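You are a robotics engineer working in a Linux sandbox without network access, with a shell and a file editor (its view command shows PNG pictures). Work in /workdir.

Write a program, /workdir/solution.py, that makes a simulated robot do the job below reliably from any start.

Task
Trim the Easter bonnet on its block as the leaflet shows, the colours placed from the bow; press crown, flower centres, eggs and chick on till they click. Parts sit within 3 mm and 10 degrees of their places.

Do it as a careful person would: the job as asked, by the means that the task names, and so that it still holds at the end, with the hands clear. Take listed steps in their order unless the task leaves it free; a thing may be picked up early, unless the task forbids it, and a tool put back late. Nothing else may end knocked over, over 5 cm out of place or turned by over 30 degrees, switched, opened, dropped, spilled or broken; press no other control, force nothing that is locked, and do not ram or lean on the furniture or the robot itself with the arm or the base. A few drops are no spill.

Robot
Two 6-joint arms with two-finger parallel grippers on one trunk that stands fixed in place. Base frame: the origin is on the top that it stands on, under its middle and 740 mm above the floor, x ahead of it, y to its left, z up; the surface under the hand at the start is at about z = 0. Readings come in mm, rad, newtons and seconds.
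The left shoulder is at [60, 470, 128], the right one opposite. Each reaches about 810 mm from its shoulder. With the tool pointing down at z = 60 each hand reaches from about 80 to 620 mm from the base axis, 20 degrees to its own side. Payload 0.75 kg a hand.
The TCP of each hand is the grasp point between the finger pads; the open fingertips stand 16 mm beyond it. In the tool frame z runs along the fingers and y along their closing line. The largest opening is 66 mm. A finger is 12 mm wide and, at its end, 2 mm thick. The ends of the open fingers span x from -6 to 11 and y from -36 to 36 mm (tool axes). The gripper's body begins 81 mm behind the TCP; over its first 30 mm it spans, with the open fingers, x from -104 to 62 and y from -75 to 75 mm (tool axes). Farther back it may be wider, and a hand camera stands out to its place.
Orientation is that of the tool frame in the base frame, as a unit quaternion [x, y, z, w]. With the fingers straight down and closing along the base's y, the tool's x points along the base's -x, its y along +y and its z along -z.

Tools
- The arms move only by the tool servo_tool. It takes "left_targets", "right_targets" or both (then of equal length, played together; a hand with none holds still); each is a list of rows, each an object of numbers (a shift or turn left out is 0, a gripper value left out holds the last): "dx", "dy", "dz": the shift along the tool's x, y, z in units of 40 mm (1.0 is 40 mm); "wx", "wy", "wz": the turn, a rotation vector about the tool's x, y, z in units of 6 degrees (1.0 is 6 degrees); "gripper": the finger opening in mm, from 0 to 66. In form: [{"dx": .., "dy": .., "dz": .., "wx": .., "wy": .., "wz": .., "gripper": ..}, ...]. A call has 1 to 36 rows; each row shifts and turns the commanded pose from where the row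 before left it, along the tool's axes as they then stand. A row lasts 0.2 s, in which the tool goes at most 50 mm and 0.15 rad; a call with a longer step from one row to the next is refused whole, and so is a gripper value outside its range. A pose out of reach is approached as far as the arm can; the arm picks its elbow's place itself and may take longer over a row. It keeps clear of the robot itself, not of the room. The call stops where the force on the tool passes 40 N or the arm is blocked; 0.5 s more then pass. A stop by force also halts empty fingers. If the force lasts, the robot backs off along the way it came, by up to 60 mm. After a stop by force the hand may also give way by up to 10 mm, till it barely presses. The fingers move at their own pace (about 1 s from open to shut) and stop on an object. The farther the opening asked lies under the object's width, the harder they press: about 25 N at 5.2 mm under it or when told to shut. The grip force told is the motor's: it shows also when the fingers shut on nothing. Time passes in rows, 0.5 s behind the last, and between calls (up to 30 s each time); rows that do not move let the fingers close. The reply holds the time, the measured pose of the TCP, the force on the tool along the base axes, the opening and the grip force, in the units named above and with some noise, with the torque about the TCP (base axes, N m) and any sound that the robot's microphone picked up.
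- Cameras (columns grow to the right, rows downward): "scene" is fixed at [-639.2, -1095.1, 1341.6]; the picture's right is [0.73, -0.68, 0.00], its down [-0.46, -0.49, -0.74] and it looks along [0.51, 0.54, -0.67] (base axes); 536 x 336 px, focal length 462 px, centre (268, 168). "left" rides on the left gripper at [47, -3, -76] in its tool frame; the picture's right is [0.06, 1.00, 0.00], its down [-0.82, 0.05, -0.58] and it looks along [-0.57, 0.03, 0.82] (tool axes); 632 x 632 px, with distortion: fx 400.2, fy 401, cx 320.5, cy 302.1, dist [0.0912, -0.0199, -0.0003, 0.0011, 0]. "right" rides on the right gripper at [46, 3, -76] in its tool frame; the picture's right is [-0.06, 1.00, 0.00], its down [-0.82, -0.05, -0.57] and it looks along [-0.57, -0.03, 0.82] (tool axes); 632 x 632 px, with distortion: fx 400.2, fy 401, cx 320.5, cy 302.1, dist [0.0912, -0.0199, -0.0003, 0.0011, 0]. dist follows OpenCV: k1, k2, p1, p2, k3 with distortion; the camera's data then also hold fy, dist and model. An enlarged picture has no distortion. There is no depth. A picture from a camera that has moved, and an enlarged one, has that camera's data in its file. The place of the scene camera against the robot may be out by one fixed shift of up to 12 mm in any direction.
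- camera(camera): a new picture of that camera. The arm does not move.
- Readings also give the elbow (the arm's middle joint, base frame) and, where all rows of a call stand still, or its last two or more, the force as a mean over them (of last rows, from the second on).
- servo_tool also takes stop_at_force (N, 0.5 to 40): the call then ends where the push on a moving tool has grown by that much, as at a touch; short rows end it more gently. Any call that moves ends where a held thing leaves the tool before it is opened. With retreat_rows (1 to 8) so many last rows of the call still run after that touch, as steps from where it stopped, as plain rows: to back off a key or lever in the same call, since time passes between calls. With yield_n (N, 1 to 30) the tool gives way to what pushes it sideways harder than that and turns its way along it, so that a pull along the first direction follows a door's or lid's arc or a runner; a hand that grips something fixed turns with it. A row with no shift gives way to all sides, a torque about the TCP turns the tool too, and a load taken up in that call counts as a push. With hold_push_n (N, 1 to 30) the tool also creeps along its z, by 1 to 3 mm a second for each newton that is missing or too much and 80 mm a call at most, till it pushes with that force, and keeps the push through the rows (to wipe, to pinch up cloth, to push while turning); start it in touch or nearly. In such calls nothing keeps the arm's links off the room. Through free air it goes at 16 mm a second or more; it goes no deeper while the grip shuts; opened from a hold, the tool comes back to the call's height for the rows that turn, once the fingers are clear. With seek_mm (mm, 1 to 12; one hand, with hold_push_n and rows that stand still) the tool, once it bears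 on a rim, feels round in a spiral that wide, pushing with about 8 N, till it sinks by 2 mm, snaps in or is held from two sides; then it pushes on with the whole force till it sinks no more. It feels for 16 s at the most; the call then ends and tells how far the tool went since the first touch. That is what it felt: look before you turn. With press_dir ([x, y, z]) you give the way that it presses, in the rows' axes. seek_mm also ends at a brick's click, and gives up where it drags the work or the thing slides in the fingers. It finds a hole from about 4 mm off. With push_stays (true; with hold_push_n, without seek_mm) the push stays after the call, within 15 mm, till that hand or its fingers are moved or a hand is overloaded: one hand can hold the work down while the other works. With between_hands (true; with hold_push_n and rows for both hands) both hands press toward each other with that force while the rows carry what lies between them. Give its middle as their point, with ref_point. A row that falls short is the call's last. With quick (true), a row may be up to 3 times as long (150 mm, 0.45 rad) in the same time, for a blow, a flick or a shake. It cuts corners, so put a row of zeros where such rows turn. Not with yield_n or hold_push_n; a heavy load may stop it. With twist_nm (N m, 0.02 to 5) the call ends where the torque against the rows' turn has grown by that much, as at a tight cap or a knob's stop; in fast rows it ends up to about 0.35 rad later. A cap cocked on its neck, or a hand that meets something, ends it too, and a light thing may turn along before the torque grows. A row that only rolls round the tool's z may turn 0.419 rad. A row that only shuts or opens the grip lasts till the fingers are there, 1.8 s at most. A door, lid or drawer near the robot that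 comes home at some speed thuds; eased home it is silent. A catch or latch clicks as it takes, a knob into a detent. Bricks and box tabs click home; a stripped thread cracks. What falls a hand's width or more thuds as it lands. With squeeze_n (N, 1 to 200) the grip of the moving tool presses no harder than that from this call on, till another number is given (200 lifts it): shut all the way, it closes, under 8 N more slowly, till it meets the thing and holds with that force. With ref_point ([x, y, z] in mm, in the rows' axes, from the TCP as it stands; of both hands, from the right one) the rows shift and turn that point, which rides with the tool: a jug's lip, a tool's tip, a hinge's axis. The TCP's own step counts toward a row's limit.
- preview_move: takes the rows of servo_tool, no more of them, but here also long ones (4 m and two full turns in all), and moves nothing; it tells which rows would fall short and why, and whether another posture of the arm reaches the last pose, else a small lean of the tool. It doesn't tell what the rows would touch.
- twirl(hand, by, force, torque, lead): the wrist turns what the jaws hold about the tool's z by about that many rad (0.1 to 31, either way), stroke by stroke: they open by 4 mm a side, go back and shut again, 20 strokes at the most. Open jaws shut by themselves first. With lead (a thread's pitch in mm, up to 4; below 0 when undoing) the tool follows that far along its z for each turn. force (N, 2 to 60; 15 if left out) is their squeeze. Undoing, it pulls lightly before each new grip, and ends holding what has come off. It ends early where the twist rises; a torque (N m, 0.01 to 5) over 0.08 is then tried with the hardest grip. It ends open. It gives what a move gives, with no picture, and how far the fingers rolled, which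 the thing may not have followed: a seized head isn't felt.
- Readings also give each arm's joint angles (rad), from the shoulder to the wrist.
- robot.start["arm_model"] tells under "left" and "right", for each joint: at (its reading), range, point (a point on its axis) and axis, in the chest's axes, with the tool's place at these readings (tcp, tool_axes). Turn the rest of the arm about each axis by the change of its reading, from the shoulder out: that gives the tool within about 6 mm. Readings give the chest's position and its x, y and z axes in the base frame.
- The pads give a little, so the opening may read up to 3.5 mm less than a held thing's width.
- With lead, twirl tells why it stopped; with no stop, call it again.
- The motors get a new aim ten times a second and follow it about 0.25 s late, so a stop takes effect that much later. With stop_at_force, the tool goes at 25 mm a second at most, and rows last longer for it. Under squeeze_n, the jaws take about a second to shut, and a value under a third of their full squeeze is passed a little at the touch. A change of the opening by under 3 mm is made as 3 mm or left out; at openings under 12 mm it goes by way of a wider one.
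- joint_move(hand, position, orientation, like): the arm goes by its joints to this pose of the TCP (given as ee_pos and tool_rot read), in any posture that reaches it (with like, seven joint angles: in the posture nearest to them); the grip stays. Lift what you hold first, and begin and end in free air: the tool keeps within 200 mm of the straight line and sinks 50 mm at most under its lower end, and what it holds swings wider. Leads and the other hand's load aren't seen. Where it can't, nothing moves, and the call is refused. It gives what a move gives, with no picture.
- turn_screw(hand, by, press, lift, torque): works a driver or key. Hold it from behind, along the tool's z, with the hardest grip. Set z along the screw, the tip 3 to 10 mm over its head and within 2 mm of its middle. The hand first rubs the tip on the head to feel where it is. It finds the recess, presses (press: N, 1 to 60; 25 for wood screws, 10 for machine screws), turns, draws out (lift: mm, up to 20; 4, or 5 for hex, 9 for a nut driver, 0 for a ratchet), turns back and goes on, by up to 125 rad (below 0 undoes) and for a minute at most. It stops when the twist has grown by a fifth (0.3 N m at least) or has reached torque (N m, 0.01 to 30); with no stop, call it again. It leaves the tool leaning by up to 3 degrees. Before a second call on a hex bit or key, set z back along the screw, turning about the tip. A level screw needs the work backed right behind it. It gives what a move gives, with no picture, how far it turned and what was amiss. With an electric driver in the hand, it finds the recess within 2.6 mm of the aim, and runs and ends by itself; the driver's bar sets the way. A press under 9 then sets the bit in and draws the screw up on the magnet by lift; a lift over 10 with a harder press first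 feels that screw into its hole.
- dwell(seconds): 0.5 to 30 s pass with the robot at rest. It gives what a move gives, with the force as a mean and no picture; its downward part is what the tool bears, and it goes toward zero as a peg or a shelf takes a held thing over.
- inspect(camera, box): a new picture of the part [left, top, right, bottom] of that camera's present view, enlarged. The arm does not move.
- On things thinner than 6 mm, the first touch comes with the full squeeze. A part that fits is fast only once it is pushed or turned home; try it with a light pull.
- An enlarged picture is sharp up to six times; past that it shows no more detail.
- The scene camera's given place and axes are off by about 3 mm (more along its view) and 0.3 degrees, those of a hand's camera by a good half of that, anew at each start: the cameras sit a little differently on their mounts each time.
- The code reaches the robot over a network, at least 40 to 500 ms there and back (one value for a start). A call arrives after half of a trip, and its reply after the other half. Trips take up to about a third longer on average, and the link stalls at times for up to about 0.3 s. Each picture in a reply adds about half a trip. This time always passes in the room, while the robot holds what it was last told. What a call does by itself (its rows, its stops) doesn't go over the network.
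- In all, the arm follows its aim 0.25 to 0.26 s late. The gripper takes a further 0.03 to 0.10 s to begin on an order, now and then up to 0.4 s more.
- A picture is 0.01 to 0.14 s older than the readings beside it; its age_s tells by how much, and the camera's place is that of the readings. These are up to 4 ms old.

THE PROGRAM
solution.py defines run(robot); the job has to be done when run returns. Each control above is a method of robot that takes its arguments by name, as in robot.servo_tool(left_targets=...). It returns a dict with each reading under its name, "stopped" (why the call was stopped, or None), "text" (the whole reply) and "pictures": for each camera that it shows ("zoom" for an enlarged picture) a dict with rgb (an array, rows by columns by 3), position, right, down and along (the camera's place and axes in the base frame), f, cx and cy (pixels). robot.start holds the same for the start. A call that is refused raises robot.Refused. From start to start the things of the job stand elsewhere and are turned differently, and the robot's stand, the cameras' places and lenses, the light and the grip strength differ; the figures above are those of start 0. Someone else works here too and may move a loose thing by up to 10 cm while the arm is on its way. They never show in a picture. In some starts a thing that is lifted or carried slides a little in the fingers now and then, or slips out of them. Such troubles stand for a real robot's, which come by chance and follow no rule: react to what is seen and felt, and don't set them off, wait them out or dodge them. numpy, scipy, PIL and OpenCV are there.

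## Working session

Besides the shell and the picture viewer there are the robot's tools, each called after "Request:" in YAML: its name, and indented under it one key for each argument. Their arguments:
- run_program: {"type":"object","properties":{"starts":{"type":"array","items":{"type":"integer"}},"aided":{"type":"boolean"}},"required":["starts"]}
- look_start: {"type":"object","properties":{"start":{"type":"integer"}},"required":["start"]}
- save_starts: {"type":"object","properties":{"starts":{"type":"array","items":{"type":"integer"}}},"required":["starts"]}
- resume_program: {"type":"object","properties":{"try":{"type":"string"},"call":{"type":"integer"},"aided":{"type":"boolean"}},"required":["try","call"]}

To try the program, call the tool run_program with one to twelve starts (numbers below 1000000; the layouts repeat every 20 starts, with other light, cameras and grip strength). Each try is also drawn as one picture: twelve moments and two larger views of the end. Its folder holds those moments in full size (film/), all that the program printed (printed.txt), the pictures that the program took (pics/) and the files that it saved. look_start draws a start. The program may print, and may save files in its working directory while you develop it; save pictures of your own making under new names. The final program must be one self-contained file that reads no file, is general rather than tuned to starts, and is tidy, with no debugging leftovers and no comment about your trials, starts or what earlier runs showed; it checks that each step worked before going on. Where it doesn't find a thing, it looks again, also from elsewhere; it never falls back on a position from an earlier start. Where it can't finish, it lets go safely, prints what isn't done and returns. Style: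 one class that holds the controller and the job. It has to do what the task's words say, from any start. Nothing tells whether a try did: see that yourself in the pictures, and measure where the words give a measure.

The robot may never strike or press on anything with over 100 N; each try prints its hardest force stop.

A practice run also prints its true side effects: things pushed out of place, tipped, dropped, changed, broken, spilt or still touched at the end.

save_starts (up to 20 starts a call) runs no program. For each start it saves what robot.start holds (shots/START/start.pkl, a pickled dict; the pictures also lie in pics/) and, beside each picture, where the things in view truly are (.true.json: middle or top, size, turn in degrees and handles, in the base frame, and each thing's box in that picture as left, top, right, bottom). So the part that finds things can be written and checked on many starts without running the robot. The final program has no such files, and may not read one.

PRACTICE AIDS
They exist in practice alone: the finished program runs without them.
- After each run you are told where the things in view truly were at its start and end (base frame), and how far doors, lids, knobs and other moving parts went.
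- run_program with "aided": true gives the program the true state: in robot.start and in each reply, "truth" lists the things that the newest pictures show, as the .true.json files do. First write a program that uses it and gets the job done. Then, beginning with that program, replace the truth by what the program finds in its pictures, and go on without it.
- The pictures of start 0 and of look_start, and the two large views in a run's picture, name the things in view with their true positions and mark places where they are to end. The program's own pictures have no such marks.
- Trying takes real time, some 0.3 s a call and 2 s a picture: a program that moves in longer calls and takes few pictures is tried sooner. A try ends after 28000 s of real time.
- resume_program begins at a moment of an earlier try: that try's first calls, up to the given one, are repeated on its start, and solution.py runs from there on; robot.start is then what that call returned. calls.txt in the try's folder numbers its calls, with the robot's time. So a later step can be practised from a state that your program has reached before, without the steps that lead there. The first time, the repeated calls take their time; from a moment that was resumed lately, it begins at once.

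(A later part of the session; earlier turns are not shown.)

```bash
cd /workdir; cat src/35_detect.py src/40_space.py src/45_grips.py
```

```text
# ---------------------------------------------------------------- finding things

COUNT = {("block", "wood"): 1, ("brim", "straw"): 1, ("crown", "straw"): 1, ("band", "lilac"): 1, ("nest", "brown"): 1,
         ("leaf", "green"): 3, ("large", "pink"): 1, ("large", "lilac"): 1, ("large", "purple"): 1,
         ("small", "purple"): 1, ("small", "white"): 1, ("small", "pink"): 1, ("centre", "gold"): 3,
         ("chick", "gold"): 1, ("egg", "blue"): 1, ("egg", "orange"): 1, ("egg", "lime"): 1}
ROLLING = ("egg", "centre", "chick")
WORK_AREA = (np.array([150., 100.]), 800.)


def middle(kind, frame):
    return frame[..., :3, 3] + frame[..., :3, 2] * SHAPES[kind].height / 2


def standing(place, yaw):
    return pose(place, spin(2, yaw))


def levels(kind, frame):
    """Heights of the points all over the part."""
    return carry(frame, np.vstack(SHAPES[kind].solids[None]))[..., 2]


def rested(kind, place, yaw, tip, twist=0.):
    """The part twisted, tipped toward the heading yaw, and set down with its middle over the place."""
    rot = spin(2, yaw) @ spin(1, tip) @ spin(2, twist)
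    frame = pose(place - rot[..., 2] * SHAPES[kind].height / 2, rot)
    return shifted(frame, UP * (place[2] - levels(kind, frame).min(-1))[..., None])


def stances(kind, place, tumbled):
    """The ways in which the part may rest at that place: as it is laid out, or after a fall."""
    period = SHAPES[kind].period if kind != "brim" else 0
    twists = np.arange(6) * period / 6 if period else np.zeros(1)
    frames = [*standing(place, twists), *(rested(kind, place, np.arange(16) * np.pi / 8, np.pi / 2) if kind in ROLLING else [])]
    if tumbled and kind not in ("block", "brim"):
        frames += [*rested(kind, place, twists, np.pi)]
        for tip in (25, 50, 75, 100, 130, 155):
            frames += [*rested(kind, place, np.arange(12)[:, None] * np.pi / 6, tip * DEG, twists[::3]).reshape(-1, 4, 4)]
    return frames


def silhouette(view, form, frame):
    mask = np.zeros(view.label.shape, np.uint8)
    for solid in form.solids[None]:
        hull = cv2.convexHull(np.float32(np.clip(project(view, carry(frame, solid)), -4000, 4000)))
        cv2.fillConvexPoly(mask, np.int32(hull * 16), 1, shift=4)
    return mask


def hide(view, form, frame, margin=2):
    """Mark what this shape covers in the picture as not to be seen."""
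    if (frame[:3, 3] - view.frame[:3, 3]) @ view.frame[:3, 2] > form.radius / 2:
        view.label[cv2.dilate(silhouette(view, form, frame), np.ones((2 * margin + 1,) * 2)) > 0] = LABEL["dark"]


def bow_heading(view, frame):
    """Heading of the red bow on a brim that lies at that pose; None if the picture doesn't show it."""
    angle = np.arange(360) * DEG
    arcs = np.stack([circle(radius, 5, 360) for radius in range(80, 92, 2)])
    red = np.mean(labels_at(view, project(view, carry(frame, arcs))) == LABEL["red"], 0)
    if red.sum() < 3:
        return None
    return heading(frame[:3, 0]) + np.angle(red @ np.exp(1j * angle))


def brim_turn(views, frame):
    """How far the brim is turned from that pose, by where the pictures show its bow and its pins."""
    turns, score = np.arange(-60, 61) * DEG / 3, 0
    pins = [lathe([(1.2, z) for z in range(4, 18, 3)], 4, pin[:12, :2].mean(0)) for pin in SHAPES["brim"].solids["darker"]]
    bow = np.array([[83.2 + x, y, 6] for x in (-2, 0, 2) for y in range(-9, 10, 2)])
    for view in views:
        for points, colour in ((np.vstack(pins[::2]), "brown"), (np.vstack(pins[1::2]), "green"), (bow, "red")):
            labels = labels_at(view, project(view, carry(frame @ pose(rot=spin(2, turns)), points)))
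            score = score + np.sum(is_colour(labels, colour) + 0.3 * (labels == LABEL["dark"]), 1)
    return turns[np.argmax(np.convolve(score, [1, 2, 3, 2, 1], "same") - 100 * np.abs(turns))]


def judge(view, sort, found, form=None):
    """Add how much of the fitted part shows, has its colour, and has bare table around it; and one figure for all that."""
    form = form or SHAPES[sort[0]]
    labels = view.label[silhouette(view, form, found.frame) > 0]
    clear = labels != LABEL["dark"]
    points, normals = outline(view, form.solids[None], found.frame)
    around = labels_at(view, project(view, carry(found.frame, points)) + 4 * normals)
    found.sort, found.view, found.area = sort, view, clear.sum()
    found.shown = np.mean(labels_at(view, project(view, carry(found.frame, points)) - 3 * normals) != LABEL["dark"])
    found.filled = is_colour(labels, sort[1], True).sum() / (clear.sum() + 1)
    found.bare = np.sum(around == LABEL["table"]) / (np.sum(around != LABEL["dark"]) + 1)
    found.quality = found.share * found.filled
    return found


def slack_of(kind, frame, tumbled=False):
    """How far the pose of a resting part is free to differ from the one assumed."""
    if tumbled:
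        return np.r_[20, 20, 12, [0.04 if kind in ("block", "brim") else 0.2] * 2, 0.3]
    return np.r_[20, 20, 6 if kind in ROLLING else 1, [0.15 if tilt(frame) > 0.1 else 0.01] * 2, 0.3]


def examine(view, sort, place, around, doubt=0., tumbled=False):
    """The best fit of this sort of part within about around mm of the place. Doubt (0 to 1) is that in the camera's pose."""
    kind, colour = sort
    form = SHAPES[kind]
    ranked = search(view, form, colour, stances(kind, place, tumbled), around)
    best = None
    for score, frame in ranked[:6 if tumbled else 3 if kind in ROLLING else 1]:
        if score < max(0.45, ranked[0][0] - 0.12):
            break
        slack = slack_of(kind, frame, tumbled) + doubt * np.array([0, 0, 30, 0.08, 0.08, 0])
        size = form.radius * view.focal[0] / norm(frame[:3, 3] - view.frame[:3, 3])
        coarse = [size * 0.3 * doubt + 8, size * 0.15 * doubt + 8] if doubt > 0.5 else []
        found = fit([view], form, colour, frame, slack, [*coarse, max(4, size / 8), 4, 2.5, 2])
        if kind == "brim" and (bow := bow_heading(view, found.frame)) is not None:
            frame = found.frame @ standing(np.zeros(3), bow - heading(found.frame[:3, 0]))
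            found = fit([view], form, colour, frame, slack, (5, 3, 2, 2))
            found.bow = True
        judge(view, sort, found)
        found.quality += 0.5 * (score - ranked[0][0])
        if best is None or found.quality > best.quality:
            best = found
    return best


def spot(view, sorts, doubt=0., tumbled=False, bonnet=None):
    """All parts of these sorts that the picture shows on the table, or on the bonnet if its place is given."""
    results, bare = [], cv2.integral(np.uint8(view.label == LABEL["table"]))
    for colour in dict.fromkeys(sort[1] for sort in sorts):
        mask = np.uint8(view.label == LABEL[colour] if colour == "lime" else is_colour(view.label, colour))
        for _ in range(3):
            mask = cv2.morphologyEx(cv2.morphologyEx(mask, cv2.MORPH_CLOSE, np.ones((3, 3))), cv2.MORPH_OPEN, np.ones((3, 3)))
            count, blobs, stats, centres = cv2.connectedComponentsWithStats(mask)
            for k in range(1, count):
                left, top = np.maximum(stats[k, :2] - stats[k, 2:4].max(), 0)
                right, bottom = np.minimum(stats[k, :2] + stats[k, 2:4] + stats[k, 2:4].max(), view.size)
                on_table = bare[bottom, right] - bare[top, right] - bare[bottom, left] + bare[top, left] > stats[k, 4] / 2
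                fits = []
                for sort, level in ((sort, level) for sort in sorts for level in (0, BLOCK_TOP + 6)):
                    form = SHAPES[sort[0]]
                    place = at_height(view, centres[k], level + min(form.radius, form.height / 2))
                    if sort[1] != colour or stats[k, 4] <= 30 or place is None or norm(place[:2] - WORK_AREA[0]) > WORK_AREA[1]:
                        continue
                    if not (bonnet is not None and norm((place - bonnet)[:2]) < 100 if level else on_table):
                        continue
                    distance = norm(place - view.frame[:3, 3])
                    fill = stats[k, 4] * (distance / view.focal[0]) ** 2 / (np.pi * form.radius ** 2)
                    if distance < 650 and view.frame[2, 3] > 0.45 * distance and 0.2 < fill < 5:
                        fits.append(examine(view, sort, np.r_[place[:2], level], form.radius * 1.2, doubt, tumbled))
                best = max(filter(None, fits), key=lambda found: found.quality, default=None)
                if best and best.quality > 0.35 and best.shown > 0.3:
                    results.append(best)
                    mask[cv2.dilate(silhouette(view, SHAPES[best.sort[0]], best.frame), np.ones((5, 5))) > 0] = 0
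                else:
                    mask[blobs == k] = 0
    return results


def coloured(view, sort, frame):
    """The share of the part's silhouette that has its colour; None if the picture shows less than half of it."""
    form = SHAPES[sort[0]]
    points = np.vstack(form.solids[None])[::7]
    points = carry(frame, points if sort[0] == "band" else points * 0.75 + np.array([0, 0, points[:, 2].mean()]) * 0.25)
    labels = labels_at(view, project(view, points))
    clear = (labels != LABEL["dark"]) & ((points - view.frame[:3, 3]) @ view.frame[:3, 2] > 20)
    return np.mean(is_colour(labels[clear], sort[1], True)) if clear.mean() > 0.5 else None


def apart(one, other):
    return norm(middle(one.sort[0], one.frame) - middle(other.sort[0], other.frame))


def clash(one, other):
    """Whether these two can't both be where they seem to be."""
    sizes = sorted(SHAPES[found.sort[0]].radius for found in (one, other))
    nested = (one.sort[0] in ROLLING) != (other.sort[0] in ROLLING) and one.sort[1] != other.sort[1]
    return apart(one, other) < 0.7 * sum(sizes) and not nested


def gather(sightings, views, known=(), tumbled=False):
    """Merge what several pictures show into things, and keep the best attested ones that are not among the known."""
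    groups = []
    for found in sorted(sightings, key=lambda found: -found.quality * found.points ** 0.3):
        alike = [group for group in groups if group[0].sort == found.sort and clash(group[0], found)]
        alike[0].append(found) if alike else groups.append([found])
    candidates = []
    for group in groups:
        sort, form, shown = group[0].sort, SHAPES[group[0].sort[0]], [found.view for found in group[:5]]
        trials = [fit(shown, form, sort[1], found.frame, slack_of(sort[0], found.frame, tumbled), (5, 3, 2))
                  for found in group[:3 if sort[0] in ROLLING or tumbled else 1]]
        best = max(trials, key=lambda trial: trial.share)
        shares = [share for view in views if (share := coloured(view, sort, best.frame)) is not None]
        if shares and np.median(shares) > 0.5:
            score = np.mean(shares) * np.sqrt(len(group)) * np.mean([found.quality for found in group[:3]]) * best.share
            candidates.append(SimpleNamespace(sort=sort, kind=sort[0], frame=best.frame, score=score, count=len(group)))
    things = list(known)
    for thing in sorted(candidates, key=lambda thing: -thing.score):
        wanted = sum(other.sort == thing.sort for other in things) < COUNT[thing.sort]
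        if wanted and thing.score > 0.2 and not any(clash(thing, other) for other in things):
            things.append(thing)
    return things[len(known):]


# ---------------------------------------------------------------- calibration
# An arm's errors: six joint offsets, the sag of three joints, and nudges of its stand and of its hand.

ERROR_SPREAD = np.r_[0.02, 0.02, 0.02, 0.05, 0.04, 0.06, 0.002, 0.002, 0.01, [6.] * 3, [0.008] * 3, 0.3, 0.3, 0.5, [0.004] * 3]


def gravity(hand, q):
    """Roughly the torque of the arm's weight on each joint, in N m."""
    tool, axes, points = links(hand, q)
    masses = [(7.8, 3, points[..., 1, :] * 0.35 + points[..., 2, :] * 0.65),
              (7.4, 3, points[..., 2, :] * 0.45 + points[..., 3, :] * 0.55),
              (8.8, 5, points[..., 3, :] + 80 * tool[..., :3, 2])]
    torque = np.zeros(q.shape)
    for (weight, _, centre), last in zip(masses, (2, 3, 5)):
        moment = np.cross(centre[..., None, :] - points, [0, 0, -weight / 1000])
        torque[..., :last] += np.sum(moment * axes, -1)[..., :last]
    return torque


def joint_error(hand, q, errors):
    return errors[:6] + gravity(hand, q) * [0, errors[6], errors[7], errors[8], errors[8], 0]


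def stand(hand, errors):
    return nudged(pose(SHOULDER[hand]), errors[9:15]) @ pose(-SHOULDER[hand])


def flange(errors):
    return nudged(pose(FINGERTIP), errors[15:]) @ pose(-FINGERTIP)


def true_tool(hand, q, errors):
    return stand(hand, errors) @ links(hand, q + joint_error(hand, q, errors))[0] @ flange(errors)


def true_joints(hand, tool, errors):
    """The joint readings at which the TCP truly has that pose."""
    q = joints(hand, inv(stand(hand, errors)) @ tool @ inv(flange(errors)))
    return q - joint_error(hand, q, errors)


def mount_by_fingers(views, mount, opening):
    """The camera's pose on the tool, put right by where the fingers are in all of these pictures."""
    view = SimpleNamespace(**{**vars(views[0]), "frame": mount, "rgb": np.median([view.rgb for view in views], 0)})
    return inv(fit([view], fingers(opening), "dark", pose(), [3, 3, 3, 0.001, 0.001, 0.001], (24, 12, 6, 3, 2)).frame) @ mount


def calibrate(sightings, mounts, errors):
    """Both arms' errors, from fits of things that stand on the table and that several pictures show."""
    marks, index = [], []
    for found in sightings:
        near = [k for k, mark in enumerate(marks) if mark.sort == found.sort
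                and (COUNT[mark.sort] == 1 or norm(mark.frame[:2, 3] - found.frame[:2, 3]) < 35)]
        index.append(near[0] if near else len(marks))
        marks += [] if near else [found]
    index = np.array(index)
    local = np.array([inv(found.view.frame) @ found.frame for found in sightings])
    q = np.array([found.view.q for found in sightings])
    left = np.array([found.view.hand == "left" for found in sightings])
    period = np.array([np.pi / 3 * (SHAPES[found.sort[0]].period == np.pi / 3) for found in sightings])
    roots = []
    for found, turns in zip(sightings, period):
        floor = np.diag(np.square([0.25, 0.25, 0.25, 0.002, 0.002, 0.005 if turns else 10.]))
        axes = np.kron(np.eye(2), found.view.frame[:3, :3])
        firm = axes.T @ found.information @ inv(np.eye(6) + floor @ found.information) @ axes
        values, vectors = np.linalg.eigh((firm + firm.T) / 2)
        roots.append(np.sqrt(np.maximum(values, 0))[:, None] * vectors.T)
    roots, size = np.array(roots), len(ERROR_SPREAD)

    def residuals(x):
        cameras = np.zeros_like(local)
        for hand, mine, own in zip(HANDS, (left, ~left), x[:2 * size].reshape(2, -1) * ERROR_SPREAD):
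            cameras[mine] = true_tool(hand, q[mine], own) @ mounts[hand]
        frames, mark = cameras @ local, x[2 * size:].reshape(-1, 3)[index]
        off = np.c_[frames[:, :2, 3] - mark[:, :2], frames[:, 2, 3], -frames[:, 1, 2], frames[:, 0, 2],
                    wrap(heading(frames[:, :3, 0]) - mark[:, 2] / 50, np.pi / 3) * (period > 0)]
        return (roots @ (off.reshape(-1, 2, 3) @ cameras[:, :3, :3]).reshape(-1, 6, 1))[..., 0]

    x = np.r_[np.concatenate([errors[hand] / ERROR_SPREAD for hand in HANDS]),
              np.ravel([[*mark.frame[:2, 3], 50 * heading(mark.frame[:3, 0])] for mark in marks])]
    prior = np.r_[np.ones(2 * size), np.zeros(3 * len(marks))]
    for width in (100, 30, 10, 5, 3, 3, 3, 3):
        now = residuals(x)
        weight = 1 / np.sqrt(1 + np.sum(now ** 2, 1, keepdims=True) / width ** 2)
        slope = np.array([((residuals(x + step) - now) * weight).ravel() for step in np.eye(len(x)) * 1e-4]) * 1e4
        x = x - np.linalg.solve(slope @ slope.T + np.diag(prior + 1e-4), slope @ (now * weight).ravel() + prior * x)
    return dict(zip(HANDS, x[:2 * size].reshape(2, -1) * ERROR_SPREAD)), norm(residuals(x))


# ---------------------------------------------------------------- room to move

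CELL, CORNER, CELLS = 2.5, np.array([-300., -900.]), (420, 760)
GRID = CORNER + CELL * np.stack(np.meshgrid(*map(np.arange, CELLS), indexing="ij"), -1)
TIERS = np.array([0, 5, 10, 17, 26, 40, 54, 68, 85, 105, 130, 170, 220, 290, 380, 600])
CLUTTER_HEIGHT, SLAT_HEIGHT, RACK_HEIGHT, RACK_PIN_HEIGHT = 68., 40., 10., 17.


def paint(heights, points, height, combine=np.maximum):
    """Raise (or lower) the map to that height within the convex hull of the points."""
    hull = cv2.convexHull(np.float32((points[:, 1::-1] - CORNER[::-1]) / CELL))
    mask = cv2.fillConvexPoly(np.zeros(CELLS, np.uint8), np.int32(hull * 16), 1, shift=4) > 0
    heights[mask] = combine(heights[mask], height)


def smooth(mask, *passes):
    for operation, size in passes:
        mask = cv2.morphologyEx(np.uint8(mask), operation, np.ones(size))
    return mask > 0


def count_colours(views, things):
    """For each cell, in how many pictures it is bare, brown, anything but bare, behind a part, or wood a little higher up."""
    ground, counts = np.dstack([GRID, np.zeros(CELLS)]), np.zeros((6, *CELLS))
    for view in views:
        sight = ground - view.frame[:3, 3]
        steep = (sight @ view.frame[:3, 2] > 0.6 * norm(sight)) & (view.frame[2, 3] > 0.35 * norm(sight))
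        pixels, masked = project(view, ground[steep]), SimpleNamespace(**{**vars(view), "label": view.label.copy()})
        for thing in things:
            hide(masked, SHAPES[thing.kind], thing.frame, 5)
        plain, labels = labels_at(view, pixels), labels_at(masked, pixels)
        above = labels_at(masked, project(view, ground[steep] + UP * SLAT_HEIGHT / 2))
        counts[:, steep] += [plain == LABEL["table"], labels == LABEL["brown"], ~np.isin(labels, [LABEL["table"], LABEL["dark"]]),
                             labels != plain, above == LABEL["wood"], above != LABEL["dark"]]
    return counts


def chart_room(views, things):
    """Height map of all that isn't a part of the job, from where the pictures show bare table and where they don't."""
    bare, brown, other, shaded, wood, seen = count_colours(views, things)
    free = smooth((bare > 0.1 * other) | (shaded > 0) & (other == 0), (cv2.MORPH_OPEN, (2, 2)), (cv2.MORPH_CLOSE, (2, 2)))
    slats = smooth((wood > 0.6 * seen) & (wood > 1), (cv2.MORPH_OPEN, (2, 2)), (cv2.MORPH_DILATE, (5, 5)))
    heights = np.where(free, slats * SLAT_HEIGHT, CLUTTER_HEIGHT)
    strips = smooth((brown > 0.5 * other) & ~free, (cv2.MORPH_OPEN, (4, 4)), (cv2.MORPH_CLOSE, (1, 25)))
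    count, blobs = cv2.connectedComponents(np.uint8(strips))
    for k in range(1, count):
        centre, sides, angle = cv2.minAreaRect(np.float32(GRID[blobs == k]))
        if 200 < max(sides) < 330 and 25 < min(sides) < 60 and centre[0] > 350:
            rack = standing([*centre, 0], angle * DEG + np.pi / 2 * (sides[1] > sides[0]))
            corners = np.array([[x, y, 0] for x in (-1, 1) for y in (-1, 1)])
            paint(heights, carry(rack, corners * [310 - max(sides) / 2, 28, 0]), RACK_HEIGHT, np.minimum)
            paint(heights, carry(rack, corners * [149, 19, 0]), RACK_HEIGHT)
            for along in np.arange(-2.5, 3) * 51.6:
                paint(heights, carry(rack, circle(1.5, 0, 8, (along, 0))), RACK_PIN_HEIGHT)
    wall = smooth((heights >= CLUTTER_HEIGHT) & (GRID[..., 0] > 480), (cv2.MORPH_OPEN, (17, 5)))
    foot = np.min(np.where(wall, GRID[..., 0], 750), 0, keepdims=True)
    beyond = GRID[..., 0] - cv2.morphologyEx(foot, cv2.MORPH_OPEN, np.ones((1, 17)))
    heights = np.where(beyond > -12, np.maximum(heights * (beyond < -5), 1.75 * (beyond + 16)), heights)
    heights[GRID[..., 1] > GRID[smooth(free, (cv2.MORPH_OPEN, (9, 9)))][:, 1].max()] = 900
    for centre, radius, height in (((0, 0), 45, 54), ((0, 0), 22, 900), (SHOULDER["left"], 62, 170), (SHOULDER["right"], 62, 170)):
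        paint(heights, circle(radius, 0, at=centre), height)
    return heights


def distance_field(heights):
    """For each tier and cell, how far the nearest thing on the map is; below zero inside of one."""
    level = []
    for tier in TIERS:
        solid = np.uint8(heights >= max(tier, 1))
        outside, inside = (cv2.distanceTransform(mask, cv2.DIST_L2, 5) for mask in (1 - solid, solid))
        level.append(CELL * np.minimum(outside - inside - 0.5 + solid, 100))
    return np.float32([np.min([level[k], *(np.hypot(np.maximum(level[j], 0), tier - TIERS[j]) for j in range(k))], 0)
                       for k, tier in enumerate(TIERS)])


def posts_of(thing):
    """Upright cylinders (x, y, radius, top) that hold the thing between them."""
    form = SHAPES[thing.kind]
    if tilt(thing.frame) > 0.5:
        spine = carry(thing.frame, np.outer([0.3, 0.5, 0.7], UP * form.height))
        return np.array([(x, y, form.radius, levels(thing.kind, thing.frame).max()) for x, y, _ in spine])
    if thing.kind == "brim":
        rows = [(0, 0, 95, SHEET), (0, 0, 23.5, 17.4), (83, 0, 10, 7)]
        rows += [(*solid[-12:, :2].mean(0), 2.5, solid[-1, 2]) for solid in form.solids["darker"]]
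    else:
        rows = {"block": [(0, 0, 78, BLOCK_TOP), (0, 0, 21, 67)], "crown": [(0, 0, 27.5, CROWN_TOP), (0, 0, 2.5, CROWN_PIN_TOP)]
                }.get(thing.kind, [(0, 0, form.radius, form.height)])
    rows = np.array(rows, float)
    tops = carry(thing.frame, rows[:, [0, 1, 3]])
    return np.c_[tops[:, :2], rows[:, 2], tops[:, 2] + rows[:, 2] * np.sin(tilt(thing.frame))]


def hand_balls(opening):
    """Balls (x, y, z, radius) in the tool frame that cover the hand, with more to spare the farther back they are."""
    balls = [(0, 0, -130, 50), (0, 0, -200, 55), (-102, 0, -102, 9), (-80, 0, -119, 26)]
    for side in (-1, 1):
        for back in (0, 5, 11, 19, 30, 44):
            section = finger_section(back) + [0, opening / 2, 0]
            points = [*section[1::2], section[1::2].mean(0), *(section[::2] if back < 10 else [])]
            balls += [(x, side * y, z, 0.08 * back) for x, y, z in points]
        balls += [(x, side * (opening / 2 + 20), -52, 18) for x in (-16, 18)]
        balls += [(0, side * 55, -92, 32), (0, side * 18, -92, 32)]
        balls += [(x, side * 10, z, 8) for x, z in ((42, -74), (60, -74), (60, -90))]
        balls += [(x, side * 28, z, 9) for x, z in ((-60, -102), (-81, -102), (-102, -102), (-102, -136))]
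    return np.array(balls)


def clearance(room, points, radii=0.):
    """How far sets of balls stay off the things on the map and the posts."""
    cell = np.clip(np.rint((points[..., :2] - CORNER) / CELL).astype(int), 0, np.array(CELLS) - 1)
    level = np.interp(points[..., 2], TIERS[:-1], np.arange(len(TIERS) - 1))
    below, above = (room.field[level.astype(int) + k, cell[..., 0], cell[..., 1]] for k in (0, 1))
    free = below + (above - below) * (level % 1)
    low, high = points.reshape(-1, 3).min(0) - 60, points.reshape(-1, 3).max(0) + 60
    for x, y, radius, top in room.posts:
        if low[0] - radius < x < high[0] + radius and low[1] - radius < y < high[1] + radius and top > low[2]:
            out, up = np.hypot(points[..., 0] - x, points[..., 1] - y) - radius, points[..., 2] - top
            free = np.minimum(free, np.where((out > 0) & (up > 0), np.hypot(out, up), np.maximum(out, up)))
    return np.min(free - radii, -1)


def leeway_in(room, tools, balls):
    """How far the balls on a tool at these poses stay off all things and the table, which fingertips may come near."""
    points = carry(tools, balls[:, :3])
    return np.minimum(clearance(room, points, balls[:, 3]), np.min(points[..., 2] - balls[:, 3] + 5 * (balls[:, 3] < 3), -1))
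# ---------------------------------------------------------------- grips and paths

# Height on the upright part where the pads meet it, how far the fingertips reach past that, and its width there.
GRIPS = {"brim": (11, 6, 47), "crown": (18, 6, 55), "band": (7, 4.5, 62), "nest": (7.5, 4.5, 45), "leaf": (10, 6, 60),
         "large": (13, 4, 51), "small": (16, 5, 33), "egg": (13.6, 6, 25.4), "centre": (17, 5, 16), "chick": (15, 5.5, 28)}
SOFT = {"leaf": 55, "egg": 23, "chick": 24}    # felt parts squash, holes and all: they are pinched just to this width
CUPS = ("leaf", "large", "small")
LEANS = np.array([0, 12, -12, 23, -23, 34, -34, 41, -41, 46, -46, 51, -51, 56, -56]) * DEG
MAX_LEAN, SEAT_LEAN, HOVER, WIDEST = 57 * DEG, 25 * DEG, 50., 66.


def grips(kind, frame):
    """Poses of the TCP from which the fingers can take the part, and how wide it is between them."""
    (height, depth, width), axis = GRIPS[kind], frame[:3, 2]
    if kind in CUPS or abs(axis[2]) > 0.8:
        count = 6 if kind in CUPS else 4 if kind == "chick" else 24
        ways = [(*frame[:3, :3] @ way, height, depth, width) for way in circle(1, 0, count)]
    else:
        level, length = np.cross(UP, axis) / norm(axis[:2]), SHAPES[kind].height
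        ways = [(*level * side, min(height, 13.6), 4, width) for side in (-1, 1)]
        ways += [(*axis * side, length / 2, 4, length) for side in (-1, 1) if kind in ("egg", "centre")]
    leans = LEANS if kind in ROLLING or tilt(frame) > 0.3 else LEANS[:5]
    ways, lean = np.repeat(ways, len(leans), 0), np.tile(leans, len(ways))
    across, (height, depth, width) = ways[:, :3], ways[:, 3:].T
    rot = spin(2, heading(across) - np.pi / 2) @ spin(0, np.arcsin(np.clip(across[:, 2], -1, 1))) @ downward(0, lean)
    tips = frame[:3, 3] + axis * height[:, None] + rot[..., 2] * depth[:, None]
    tips[:, 2] = np.maximum(tips[:, 2], levels(kind, frame).min() + 1.5 + 4.8 * np.abs(np.sin(lean)))
    return pose(tips - rot @ FINGERTIP, rot), width


def rides(thing, host):
    """Whether the loose thing lies in or on that cup."""
    off = middle(thing.kind, thing.frame) - middle(host.kind, host.frame)
    return host.kind in CUPS and not thing.step and off[2] > 1 and norm(off[:2]) < SHAPES[host.kind].radius + 4


def variants(kind, frame):
    """The poses in which the part is just as right as in this one."""
    period = SHAPES[kind].period if kind != "brim" and SHAPES[kind].period else np.pi / 12
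    return frame @ pose(rot=spin(2, np.arange(round(2 * np.pi / period)) * period))


def leeway(q):
    """How far the nearest joint is from its limit; below zero out of reach."""
    return np.nan_to_num(np.minimum(q - JOINT_LOW, JOINT_HIGH - q).min(-1), nan=-1)


def lean_of(tools):
    return np.pi - tilt(tools)


def between(start, end, count=9):
    step = gap(end, start)
    return np.array([nudged(start, step * share) for share in np.linspace(0, 1, count)])


def strides(hand, path):
    """How long each step of a joint path is, with turns counted at 330 mm to the rad."""
    tools = links(hand, path)[0]
    cos = (np.sum(tools[1:, :3, :3] * tools[:-1, :3, :3], (1, 2)) - 1) / 2
    return np.maximum(norm(np.diff(tools[:, :3, 3], axis=0)), 330 * np.arccos(np.clip(cos, -1, 1))) + 1e-6


def part_points(kind):
    """Points all over the part, close enough together that no pin gets between them."""
    form = SHAPES[kind]
    if kind == "brim":
        return circle(form.radius, 0, 30)
    return lathe([(form.radius * 0.35, 0), (form.radius * 0.7, 0), (form.radius, form.height / 2), (0, form.height)], 10)
```

```bash
cd /workdir; sed -n 1,330p src/50_job.py
```

```text
# ---------------------------------------------------------------- the job

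# The leaflet's steps: the part, and the angle of its pin counter-clockwise from the bow (None: in the middle).
STEMS, PEGS = (80, 200, 320), (20, 140, 260)
STEPS = [(("brim", "straw"), None), (("crown", "straw"), None), (("band", "lilac"), None),
         *((("leaf", "green"), angle) for angle in STEMS),
         *((("large", colour), angle) for colour, angle in zip(("pink", "lilac", "purple"), STEMS)),
         *((("small", colour), angle) for colour, angle in zip(("purple", "white", "pink"), STEMS)),
         *((("centre", "gold"), angle) for angle in STEMS),
         *((("egg", colour), angle) for colour, angle in zip(("blue", "orange", "lime"), PEGS)),
         (("nest", "brown"), None), (("chick", "gold"), None)]
# For each part: the height of its seat over the brim's underside, that of the tip it slips over, and its turn from the bow.
SEATS = {"brim": (0, 27.5, 0), "crown": (SHEET, 27.5, 0), "band": (SHEET, SHEET + CROWN_TOP, 0),
         "leaf": (SHEET, STEM_TOP, 30), "large": (SHEET + FLOOR, STEM_TOP, 0), "small": (SHEET + 2 * FLOOR, STEM_TOP, 30),
         "centre": (SHEET + 3 * FLOOR, STEM_TOP, 0), "egg": (SHEET, PEG_TOP, 0),
         "nest": (SHEET + CROWN_TOP, SHEET + CROWN_PIN_TOP, 0), "chick": (SHEET + CROWN_TOP + 2, SHEET + CROWN_PIN_TOP, 0)}
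CLICKING = ("crown", "centre", "egg", "chick")
# Places to look from: bearing and distance from the shoulder, height, and the tool's lean, roll and sideways lean.
HOME = (10, 300, 300, 0, 0, 0)
LOOKOUTS = [(10, 300, 310, -8, 0, 0), (35, 290, 310, -8, 0, 0), (60, 300, 300, -10, 30, 10), (85, 330, 290, -5, -30, -10),
            (85, 460, 230, 0, 60, 0), (65, 480, 220, 0, -70, 20), (50, 420, 260, -5, -110, 0), (45, 380, 250, -10, 70, -25),
            (20, 350, 280, -5, 120, 0), (10, 330, 300, 0, 90, 0), (10, 400, 260, -5, 60, 0), (40, 460, 260, 25, 0, 0)]
RUN_IN = 11.
ROW_UNITS = np.repeat([40, 6 * DEG], 3)
SAG = np.array([0, -2.65, -2.5, -12, -12, 0]) / 1000     # how far each joint's aim has to lead it for each N m of weight,
STICK = np.array([4.8, 2.5, 7.2, 1.8, 1.8, 4]) / 1000       # how far to overcome its friction,
DRAG = np.array([0, 1.3, 0, 0, 0, 0]) / 1000            # and how much that grows with the weight


def lookout(hand, bearing, distance, height, lean, roll, side):
    """Joint angles for a place to look from; the left arm's are mirrored."""
    bearing, roll, side = np.array([bearing, roll, side]) * DEG * (-1 if hand == "left" else 1)
    rot = spin(2, bearing) @ spin(0, side) @ downward(0, lean * DEG) @ spin(2, roll)
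    return joints(hand, pose(SHOULDER[hand] * [1, 1, 0] + spin(2, bearing) @ [distance, 0, height], rot))


def seat_of(step, brim):
    (kind, _), angle = step
    height, _, twist = SEATS[kind]
    place = spin(2, (angle or 0) * DEG) @ [ORBIT * (angle is not None), 0, height]
    return brim @ standing(place, twist * DEG)


class Milliner:
    """Drives both arms and trims the bonnet."""

    def __init__(self, robot):
        self.robot = robot
        self.q, self.command, self.opening, self.given_mounts, self.tables = {}, {}, {}, {}, {}
        self.errors = {hand: np.zeros(len(ERROR_SPREAD)) for hand in HANDS}
        self.things, self.field, self.hand, self.held, self.clicked = [], None, "left", None, False
        self.read(robot.start)
        for hand in HANDS:
            self.given_mounts[hand] = inv(links(hand, self.q[hand])[0]) @ given_frame(robot.start["pictures"][hand])
        self.mounts = dict(self.given_mounts)

    def note(self, *words):
        pass

    def show(self, *words):
        pass

    # ------------------------------------------------------------ moving

    def read(self, reply):
        self.reply = reply
        self.clicked |= any(word in str(reply.get("heard")) for word in ("snap", "click"))
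        for hand in HANDS:
            rot = Rotation.from_quat(reply[hand + "_tool_rot"]).as_matrix()
            self.q[hand] = joints(hand, pose(reply[hand + "_ee_pos"], rot))
            self.opening[hand] = reply[hand + "_grip_width"]

    def tool(self):
        return true_tool(self.hand, self.q[self.hand], self.errors[self.hand])

    def solve(self, tools, hand=None):
        return true_joints(hand or self.hand, tools, self.errors[hand or self.hand])

    def near(self, tool):
        """Joint angles for that pose, with the tool leaning outward as much as it takes to reach it."""
        axis = np.cross(tool[:3, 3] - SHOULDER[self.hand], UP)
        q = self.solve(np.array([nudged(tool, np.r_[0, 0, 0, axis / norm(axis) * lean * DEG]) for lean in range(0, 30, 3)]))
        return q[np.argmax(np.minimum(leeway(q), 0.04))]

    def play(self, aims, opening=None, may_stop=False, **options):
        """Send the working arm's aim through these poses, one a row. False if it was stopped, where that may be."""
        hand = self.hand
        for first in range(0, len(aims), 36):
            rows, command = [], self.command[hand]
            for tool in aims[first:first + 36]:
                step = gap(inv(command) @ tool, pose())
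                step = np.r_[step[:3].round(1), step[3:].round(3)]
                command = command @ nudged(pose(), step)
                rows.append(dict(zip(("dx", "dy", "dz", "wx", "wy", "wz"), (step / ROW_UNITS).tolist())))
            if opening is not None:
                rows[0]["gripper"] = float(np.clip(opening, 0, WIDEST))
            self.read(self.robot.servo_tool(**{hand + "_targets": rows}, **options))
            self.command[hand] = links(hand, self.q[hand])[0] if self.reply["stopped"] else command
            if self.reply["stopped"] and not may_stop:
                raise RuntimeError(self.reply["stopped"])
            if self.reply["stopped"]:
                return False
        return True

    def follow(self, path, pace, opening=None, **options):
        """Move along a joint path at that many mm a row, leading the soft joints by what weight and friction take."""
        if leeway(path).min() < -0.1:
            raise RuntimeError("the way is out of reach")
        walked = np.r_[0, np.cumsum(strides(self.hand, path))]
        ease = 0.3 * (walked[-1] > 2 * pace)
        count = int(np.ceil(walked[-1] / pace * (1 + ease)))
        shares = np.arange(1, count + 1) / count
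        shares = shares - ease * np.sin(2 * np.pi * shares) / (2 * np.pi)
        rows = np.array([np.interp(shares * walked[-1], walked, joint) for joint in path.T]).T
        ways = np.clip(np.diff(rows, axis=0, prepend=path[:1]) * count / 0.001, -1, 1)
        rows, ways = np.vstack([rows, rows[-1], rows[-1], rows[-1]]), np.vstack([ways, ways[-1], ways[-1], np.zeros(6)])
        weight = gravity(self.hand, rows)
        return self.play(links(self.hand, rows + SAG * weight + ways * (STICK + DRAG * np.abs(weight)))[0], opening, **options)

    def glide(self, tool, pace=10., opening=None, **options):
        """Move the TCP straight to that pose."""
        return self.follow(self.solve(between(self.tool(), tool)), pace, opening, **options)

    def shift(self, steps, **options):
        """Shift the aim by these steps, one a row, without turning it; the joints then trail it steadily."""
        return self.play(shifted(self.command[self.hand], np.cumsum(steps, 0)), **options)

    def sink(self, depth, pace=2.5, **options):
        count = int(np.ceil(abs(depth) / pace))
        return self.shift([-UP * depth / count] * count, **options)

    def lower(self, tool, beyond=0.):
        """Sink to the height of that pose or till something is in the way. How much is left to go."""
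        left = self.tool()[2, 3] - tool[2, 3]
        for limit in (np.inf, 3, 3, 3):
            depth = min(left + beyond, limit)
            if depth < 0.8:
                break
            self.sink(depth)
            before, left = left, self.tool()[2, 3] - tool[2, 3]
            if before - left < 0.25 * depth:
                break
        return left

    def relax(self):
        self.glide(self.tool())

    def settle(self, tool, point=FINGERTIP, tolerance=0.5):
        """Come down to that pose from above, and again with a better aim till that point of the tool is in its place."""
        self.glide(shifted(tool, UP * RUN_IN))
        q, arm = self.q[self.hand], (tool[:3, 3] - SHOULDER[self.hand]) * [1, 1, 0]
        trail = gap(*links(self.hand, q + np.outer([1, 0], STICK * [0, 1, 1, 0, -1, 0]))[0])[:3]
        self.shift([(trail - UP * RUN_IN) / 5] * 5)
        for attempt in range(7):
            off = (carry(tool, point[None]) - carry(self.tool(), point[None]))[0]
            if norm(off * [1, 1, 0.25]) < tolerance * (1 + attempt / 10):
                break
            swing = np.cross(UP, arm)
            swing *= STICK[0] * np.clip(swing @ off / norm(arm) / 0.4, -1, 1)
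            self.shift([UP * RUN_IN + 0.8 * off + swing, 0 * UP, 0 * UP, -swing, *np.outer([0.3, 0.25, 0.2, 0.15, 0.1], -UP * RUN_IN)])
        self.note("settled", attempt, off)

    def rise(self, height, pace=8.):
        self.follow(np.array([self.near(shifted(self.tool(), UP * lift)) for lift in np.linspace(0, height, 6)]), pace)

    def set_fingers(self, opening, rows=1, **options):
        return self.play(self.command[self.hand][None].repeat(rows, 0), opening, True, **options)

    def grip(self, width=None):
        """Shut the fingers hard, or with just the force that pinches a soft part to that width."""
        for force in (1, 1.5, 2, 2.5, 3, 4, 5) if width else [200]:
            self.set_fingers(0, 6 if width else 2, squeeze_n=force)
            if width and self.opening[self.hand] <= width:
                break

    def room(self, *ignored):
        posts = [posts_of(thing) for thing in self.things if all(thing is not other for other in (*ignored, self.held))]
        return SimpleNamespace(field=self.field, posts=np.vstack([np.zeros((0, 4)), *posts]))

    def headroom(self, path, opening=0.):
        """How far the hand and what it holds stay off all things, at each of these joint angles."""
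        balls = hand_balls(max(opening, self.opening[self.hand]))
        if self.held:
            points = carry(self.held.hold, part_points(self.held.kind))
            balls = np.vstack([balls, np.c_[points, np.zeros(len(points))]])
        return leeway_in(self.room(), true_tool(self.hand, path, self.errors[self.hand]), balls)

    def route(self, goal, opening):
        """The best joint path to these joint angles that clears the room: lifted and drawn in as far as it needs to be."""
        hand = self.hand
        ends = np.array([self.q[hand], goal])
        tools, best = true_tool(hand, ends, self.errors[hand]), (np.inf, None)
        inward = (SHOULDER[hand] - tools[:, :3, 3]) * [1, 1, 0]
        for level, pull in ((level, pull) for level in (0, 60, 85, 110, 140, 180, 240) for pull in (0, 0.1, 0.25)):
            lifted = shifted(tools, np.maximum(level - tools[:, 2, 3:], 0) * UP + pull * inward)
            corners = np.vstack([ends[0], self.solve(lifted) if level or pull else ends, ends[1]])
            if leeway(corners[1:3]).min() < min(0, leeway(ends).min()) - 0.01:
                continue
            path = np.vstack([np.linspace(a, b, n, endpoint=False) for a, b, n in zip(corners, corners[1:], (8, 50, 8))] + [goal])
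            free, steps = self.headroom(path, opening), strides(hand, path)
            walked = np.r_[0, np.cumsum(steps)]
            wanted = np.minimum(14, np.minimum(free[0] + 0.3 * walked, free[-1] + 0.3 * (walked[-1] - walked)))
            cost = walked[-1] + 40 * max(0, np.max(wanted - free)) ** 2
            best = min(best, (cost, path), key=lambda pair: pair[0])
        self.note("route", round(best[0]), round(strides(hand, best[1]).sum()))
        return best[1]

    def travel(self, goal, opening=None):
        """Go to these joint angles, clear of all things."""
        self.follow(self.route(goal, opening or 0), 20 if self.held else 26, opening)

    def use(self, hand):
        """Let this hand do the work, with the other one out of its way."""
        if hand != self.hand:
            self.travel(lookout(self.hand, *HOME))
            self.hand = hand

    # ------------------------------------------------------------ looking

    def picture(self):
        return self.robot.camera(camera=self.hand)["pictures"][self.hand]

    def view_of(self, hand, picture):
        view = make_view(picture, self.tables[hand])
        view.hand, view.q = hand, joints(hand, view.frame @ inv(self.given_mounts[hand]))
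        return view

    def place_view(self, view):
        view.tool = true_tool(view.hand, view.q, self.errors[view.hand])
        view.frame = view.tool @ self.mounts[view.hand]
        hide(view, fingers(self.opening[view.hand], (0, 20, 40, 60, 85)), view.tool)
        return view

    def look(self):
        return self.place_view(self.view_of(self.hand, self.picture()))

    def start_up(self):
        for self.hand in HANDS[::-1]:
            q = lookout(self.hand, *HOME)
            tool = links(self.hand, q)[0]
            like = np.insert(q * ([-1, 1, 1, -1, 1, -1] if self.hand == "left" else 1), 2, 0)
            self.read(self.robot.joint_move(hand=self.hand, position=tool[:3, 3].tolist(), like=like.tolist(),
                                            orientation=Rotation.from_matrix(tool[:3, :3]).as_quat().tolist()))
            self.command[self.hand] = tool

    def survey(self):
        """Look the table over with both hands; from that, learn the arms' errors, the things' places and the room."""
        views = []
        for self.hand in HANDS:
            pictures = []
            for place in [*LOOKOUTS, HOME]:
                self.follow(np.linspace(self.q[self.hand], lookout(self.hand, *place), 20), 26)
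                pictures += [self.picture()] if place != HOME else []
            self.tables[self.hand] = table_colour(pictures)
            own = [self.view_of(self.hand, picture) for picture in pictures]
            self.mounts[self.hand] = mount_by_fingers(own, self.mounts[self.hand], WIDEST)
            views += [self.place_view(view) for view in own]
        plain = [sort for sort in COUNT if sort[0] not in ROLLING]
        for doubt, sorts in ((1., [sort for sort in plain if sort[0] in ("block", "brim", "large", "leaf")]), (0.2, plain)):
            sightings = [found for view in views for found in spot(view, sorts, doubt)]
            sure = [found for found in sightings if found.quality > 0.6 and found.bare > 0.4 and found.shown > 0.45]
            self.errors = calibrate(sure, self.mounts, self.errors)[0]
            local = [inv(found.view.frame) @ found.frame for found in sightings]
            views = [self.place_view(view) for view in views]
            for found, frame in zip(sightings, local):
                found.frame = found.view.frame @ frame
        sightings += [found for view in views for found in spot(view, [sort for sort in COUNT if sort[0] in ROLLING])]
        self.things = gather(sightings, views)
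        for thing in self.things:
            thing.step = None
        self.heights = chart_room(views, self.things)
        self.field = distance_field(self.heights)

    def the(self, kind):
        return next(thing for thing in self.things if thing.kind == kind)

    def without(self, view, things):
        """The picture with these things blotted out."""
        view = SimpleNamespace(**{**vars(view), "label": view.label.copy()})
        for thing in things:
            hide(view, SHAPES[thing.kind], view.tool @ thing.hold if thing is self.held else thing.frame, 4)
        return view

    def refit(self, view, thing, turned=True):
        """Find the resting thing anew near its place, turned in any way or as it was. False if it isn't seen there."""
        form, (kind, colour) = SHAPES[thing.kind], thing.sort
        place = np.r_[middle(kind, thing.frame)[:2], levels(kind, thing.frame).min()]
        if turned:
            starts = [thing.frame] + [found.frame for found in [examine(view, thing.sort, place, 20)] if found]
            starts += [frame @ pose(UP * form.height, spin(0, np.pi)) for frame in starts if kind == "centre"]
        else:
            starts = [thing.frame, search(view, form, colour, [thing.frame], 8)[0][1]]
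        slacks = [slack_of(kind, frame) + [0, 0, 1, 0, 0, 0] if turned else [4, 4, 2, 0.02, 0.02, 0.05] for frame in starts]
        fits = [judge(view, thing.sort, fit([view], form, colour, frame, slack, (12, 6, 4, 2.5, 2)))
                for frame, slack in zip(starts, slacks)]
        best = max(fits, key=lambda found: found.quality)
        self.note("refit", kind, np.array([found.quality for found in fits]), gap(best.frame, thing.frame) * [1, 1, 1, 57, 57, 57], best.shown, round(tilt(best.frame) / DEG))
        self.show(view, (kind, best.frame))
        if best.quality > 0.3:
            thing.frame = best.frame
        return best.quality > 0.3

    def inspect(self, thing):
        """Look at the thing from close above, where it shows which way round it lies."""
        place = middle(thing.kind, thing.frame)
        for hand in sorted(HANDS, key=lambda hand: norm(place - SHOULDER[hand]) + 120 * (hand != self.hand)):
            for height in (70, 110):
                if (q := self.overlook(hand, place, height)) is not None:
                    self.use(hand)
                    self.travel(q, WIDEST)
                    return self.refit(self.look(), thing) or self.find(thing)

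    def overlook(self, hand, place, height, roll=0.):
        """Joint angles from which the hand's camera has that place between the picture's top and the fingers, if any."""
        for lean in np.array([-5, 10, 25, 40]) * DEG:
            rot = downward(heading(place - SHOULDER[hand]), lean) @ spin(2, roll)
            sight = rot[:, 2] - 0.25 * rot[:, 0]
            q = self.solve(pose(place + sight * (height + 76) / sight[2] - rot @ self.mounts[hand][:3, 3], rot), hand)
            if leeway(q) > 0.1 and leeway_in(self.room(), links(hand, q)[0], hand_balls(WIDEST)) > 20:
                return q

    def sighting(self, tool, point):
        """The tool's pose, shifted sideways so that its camera sees the point past what it holds."""
        camera, ray = (tool @ self.mounts[self.hand])[:3, 3], tool[:3, 2] - 0.1 * tool[:3, 0]
        return shifted(tool, point - camera - ray * (point[2] - camera[2]) / ray[2])

    def find(self, thing):
        """Look for a thing that isn't where it was: round about there, and then all over the table."""
        hands = sorted(HANDS, key=lambda hand: hand != self.hand)
        places = [(hand, self.overlook(hand, thing.frame[:3, 3] * [1, 1, 0], height, roll))
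```

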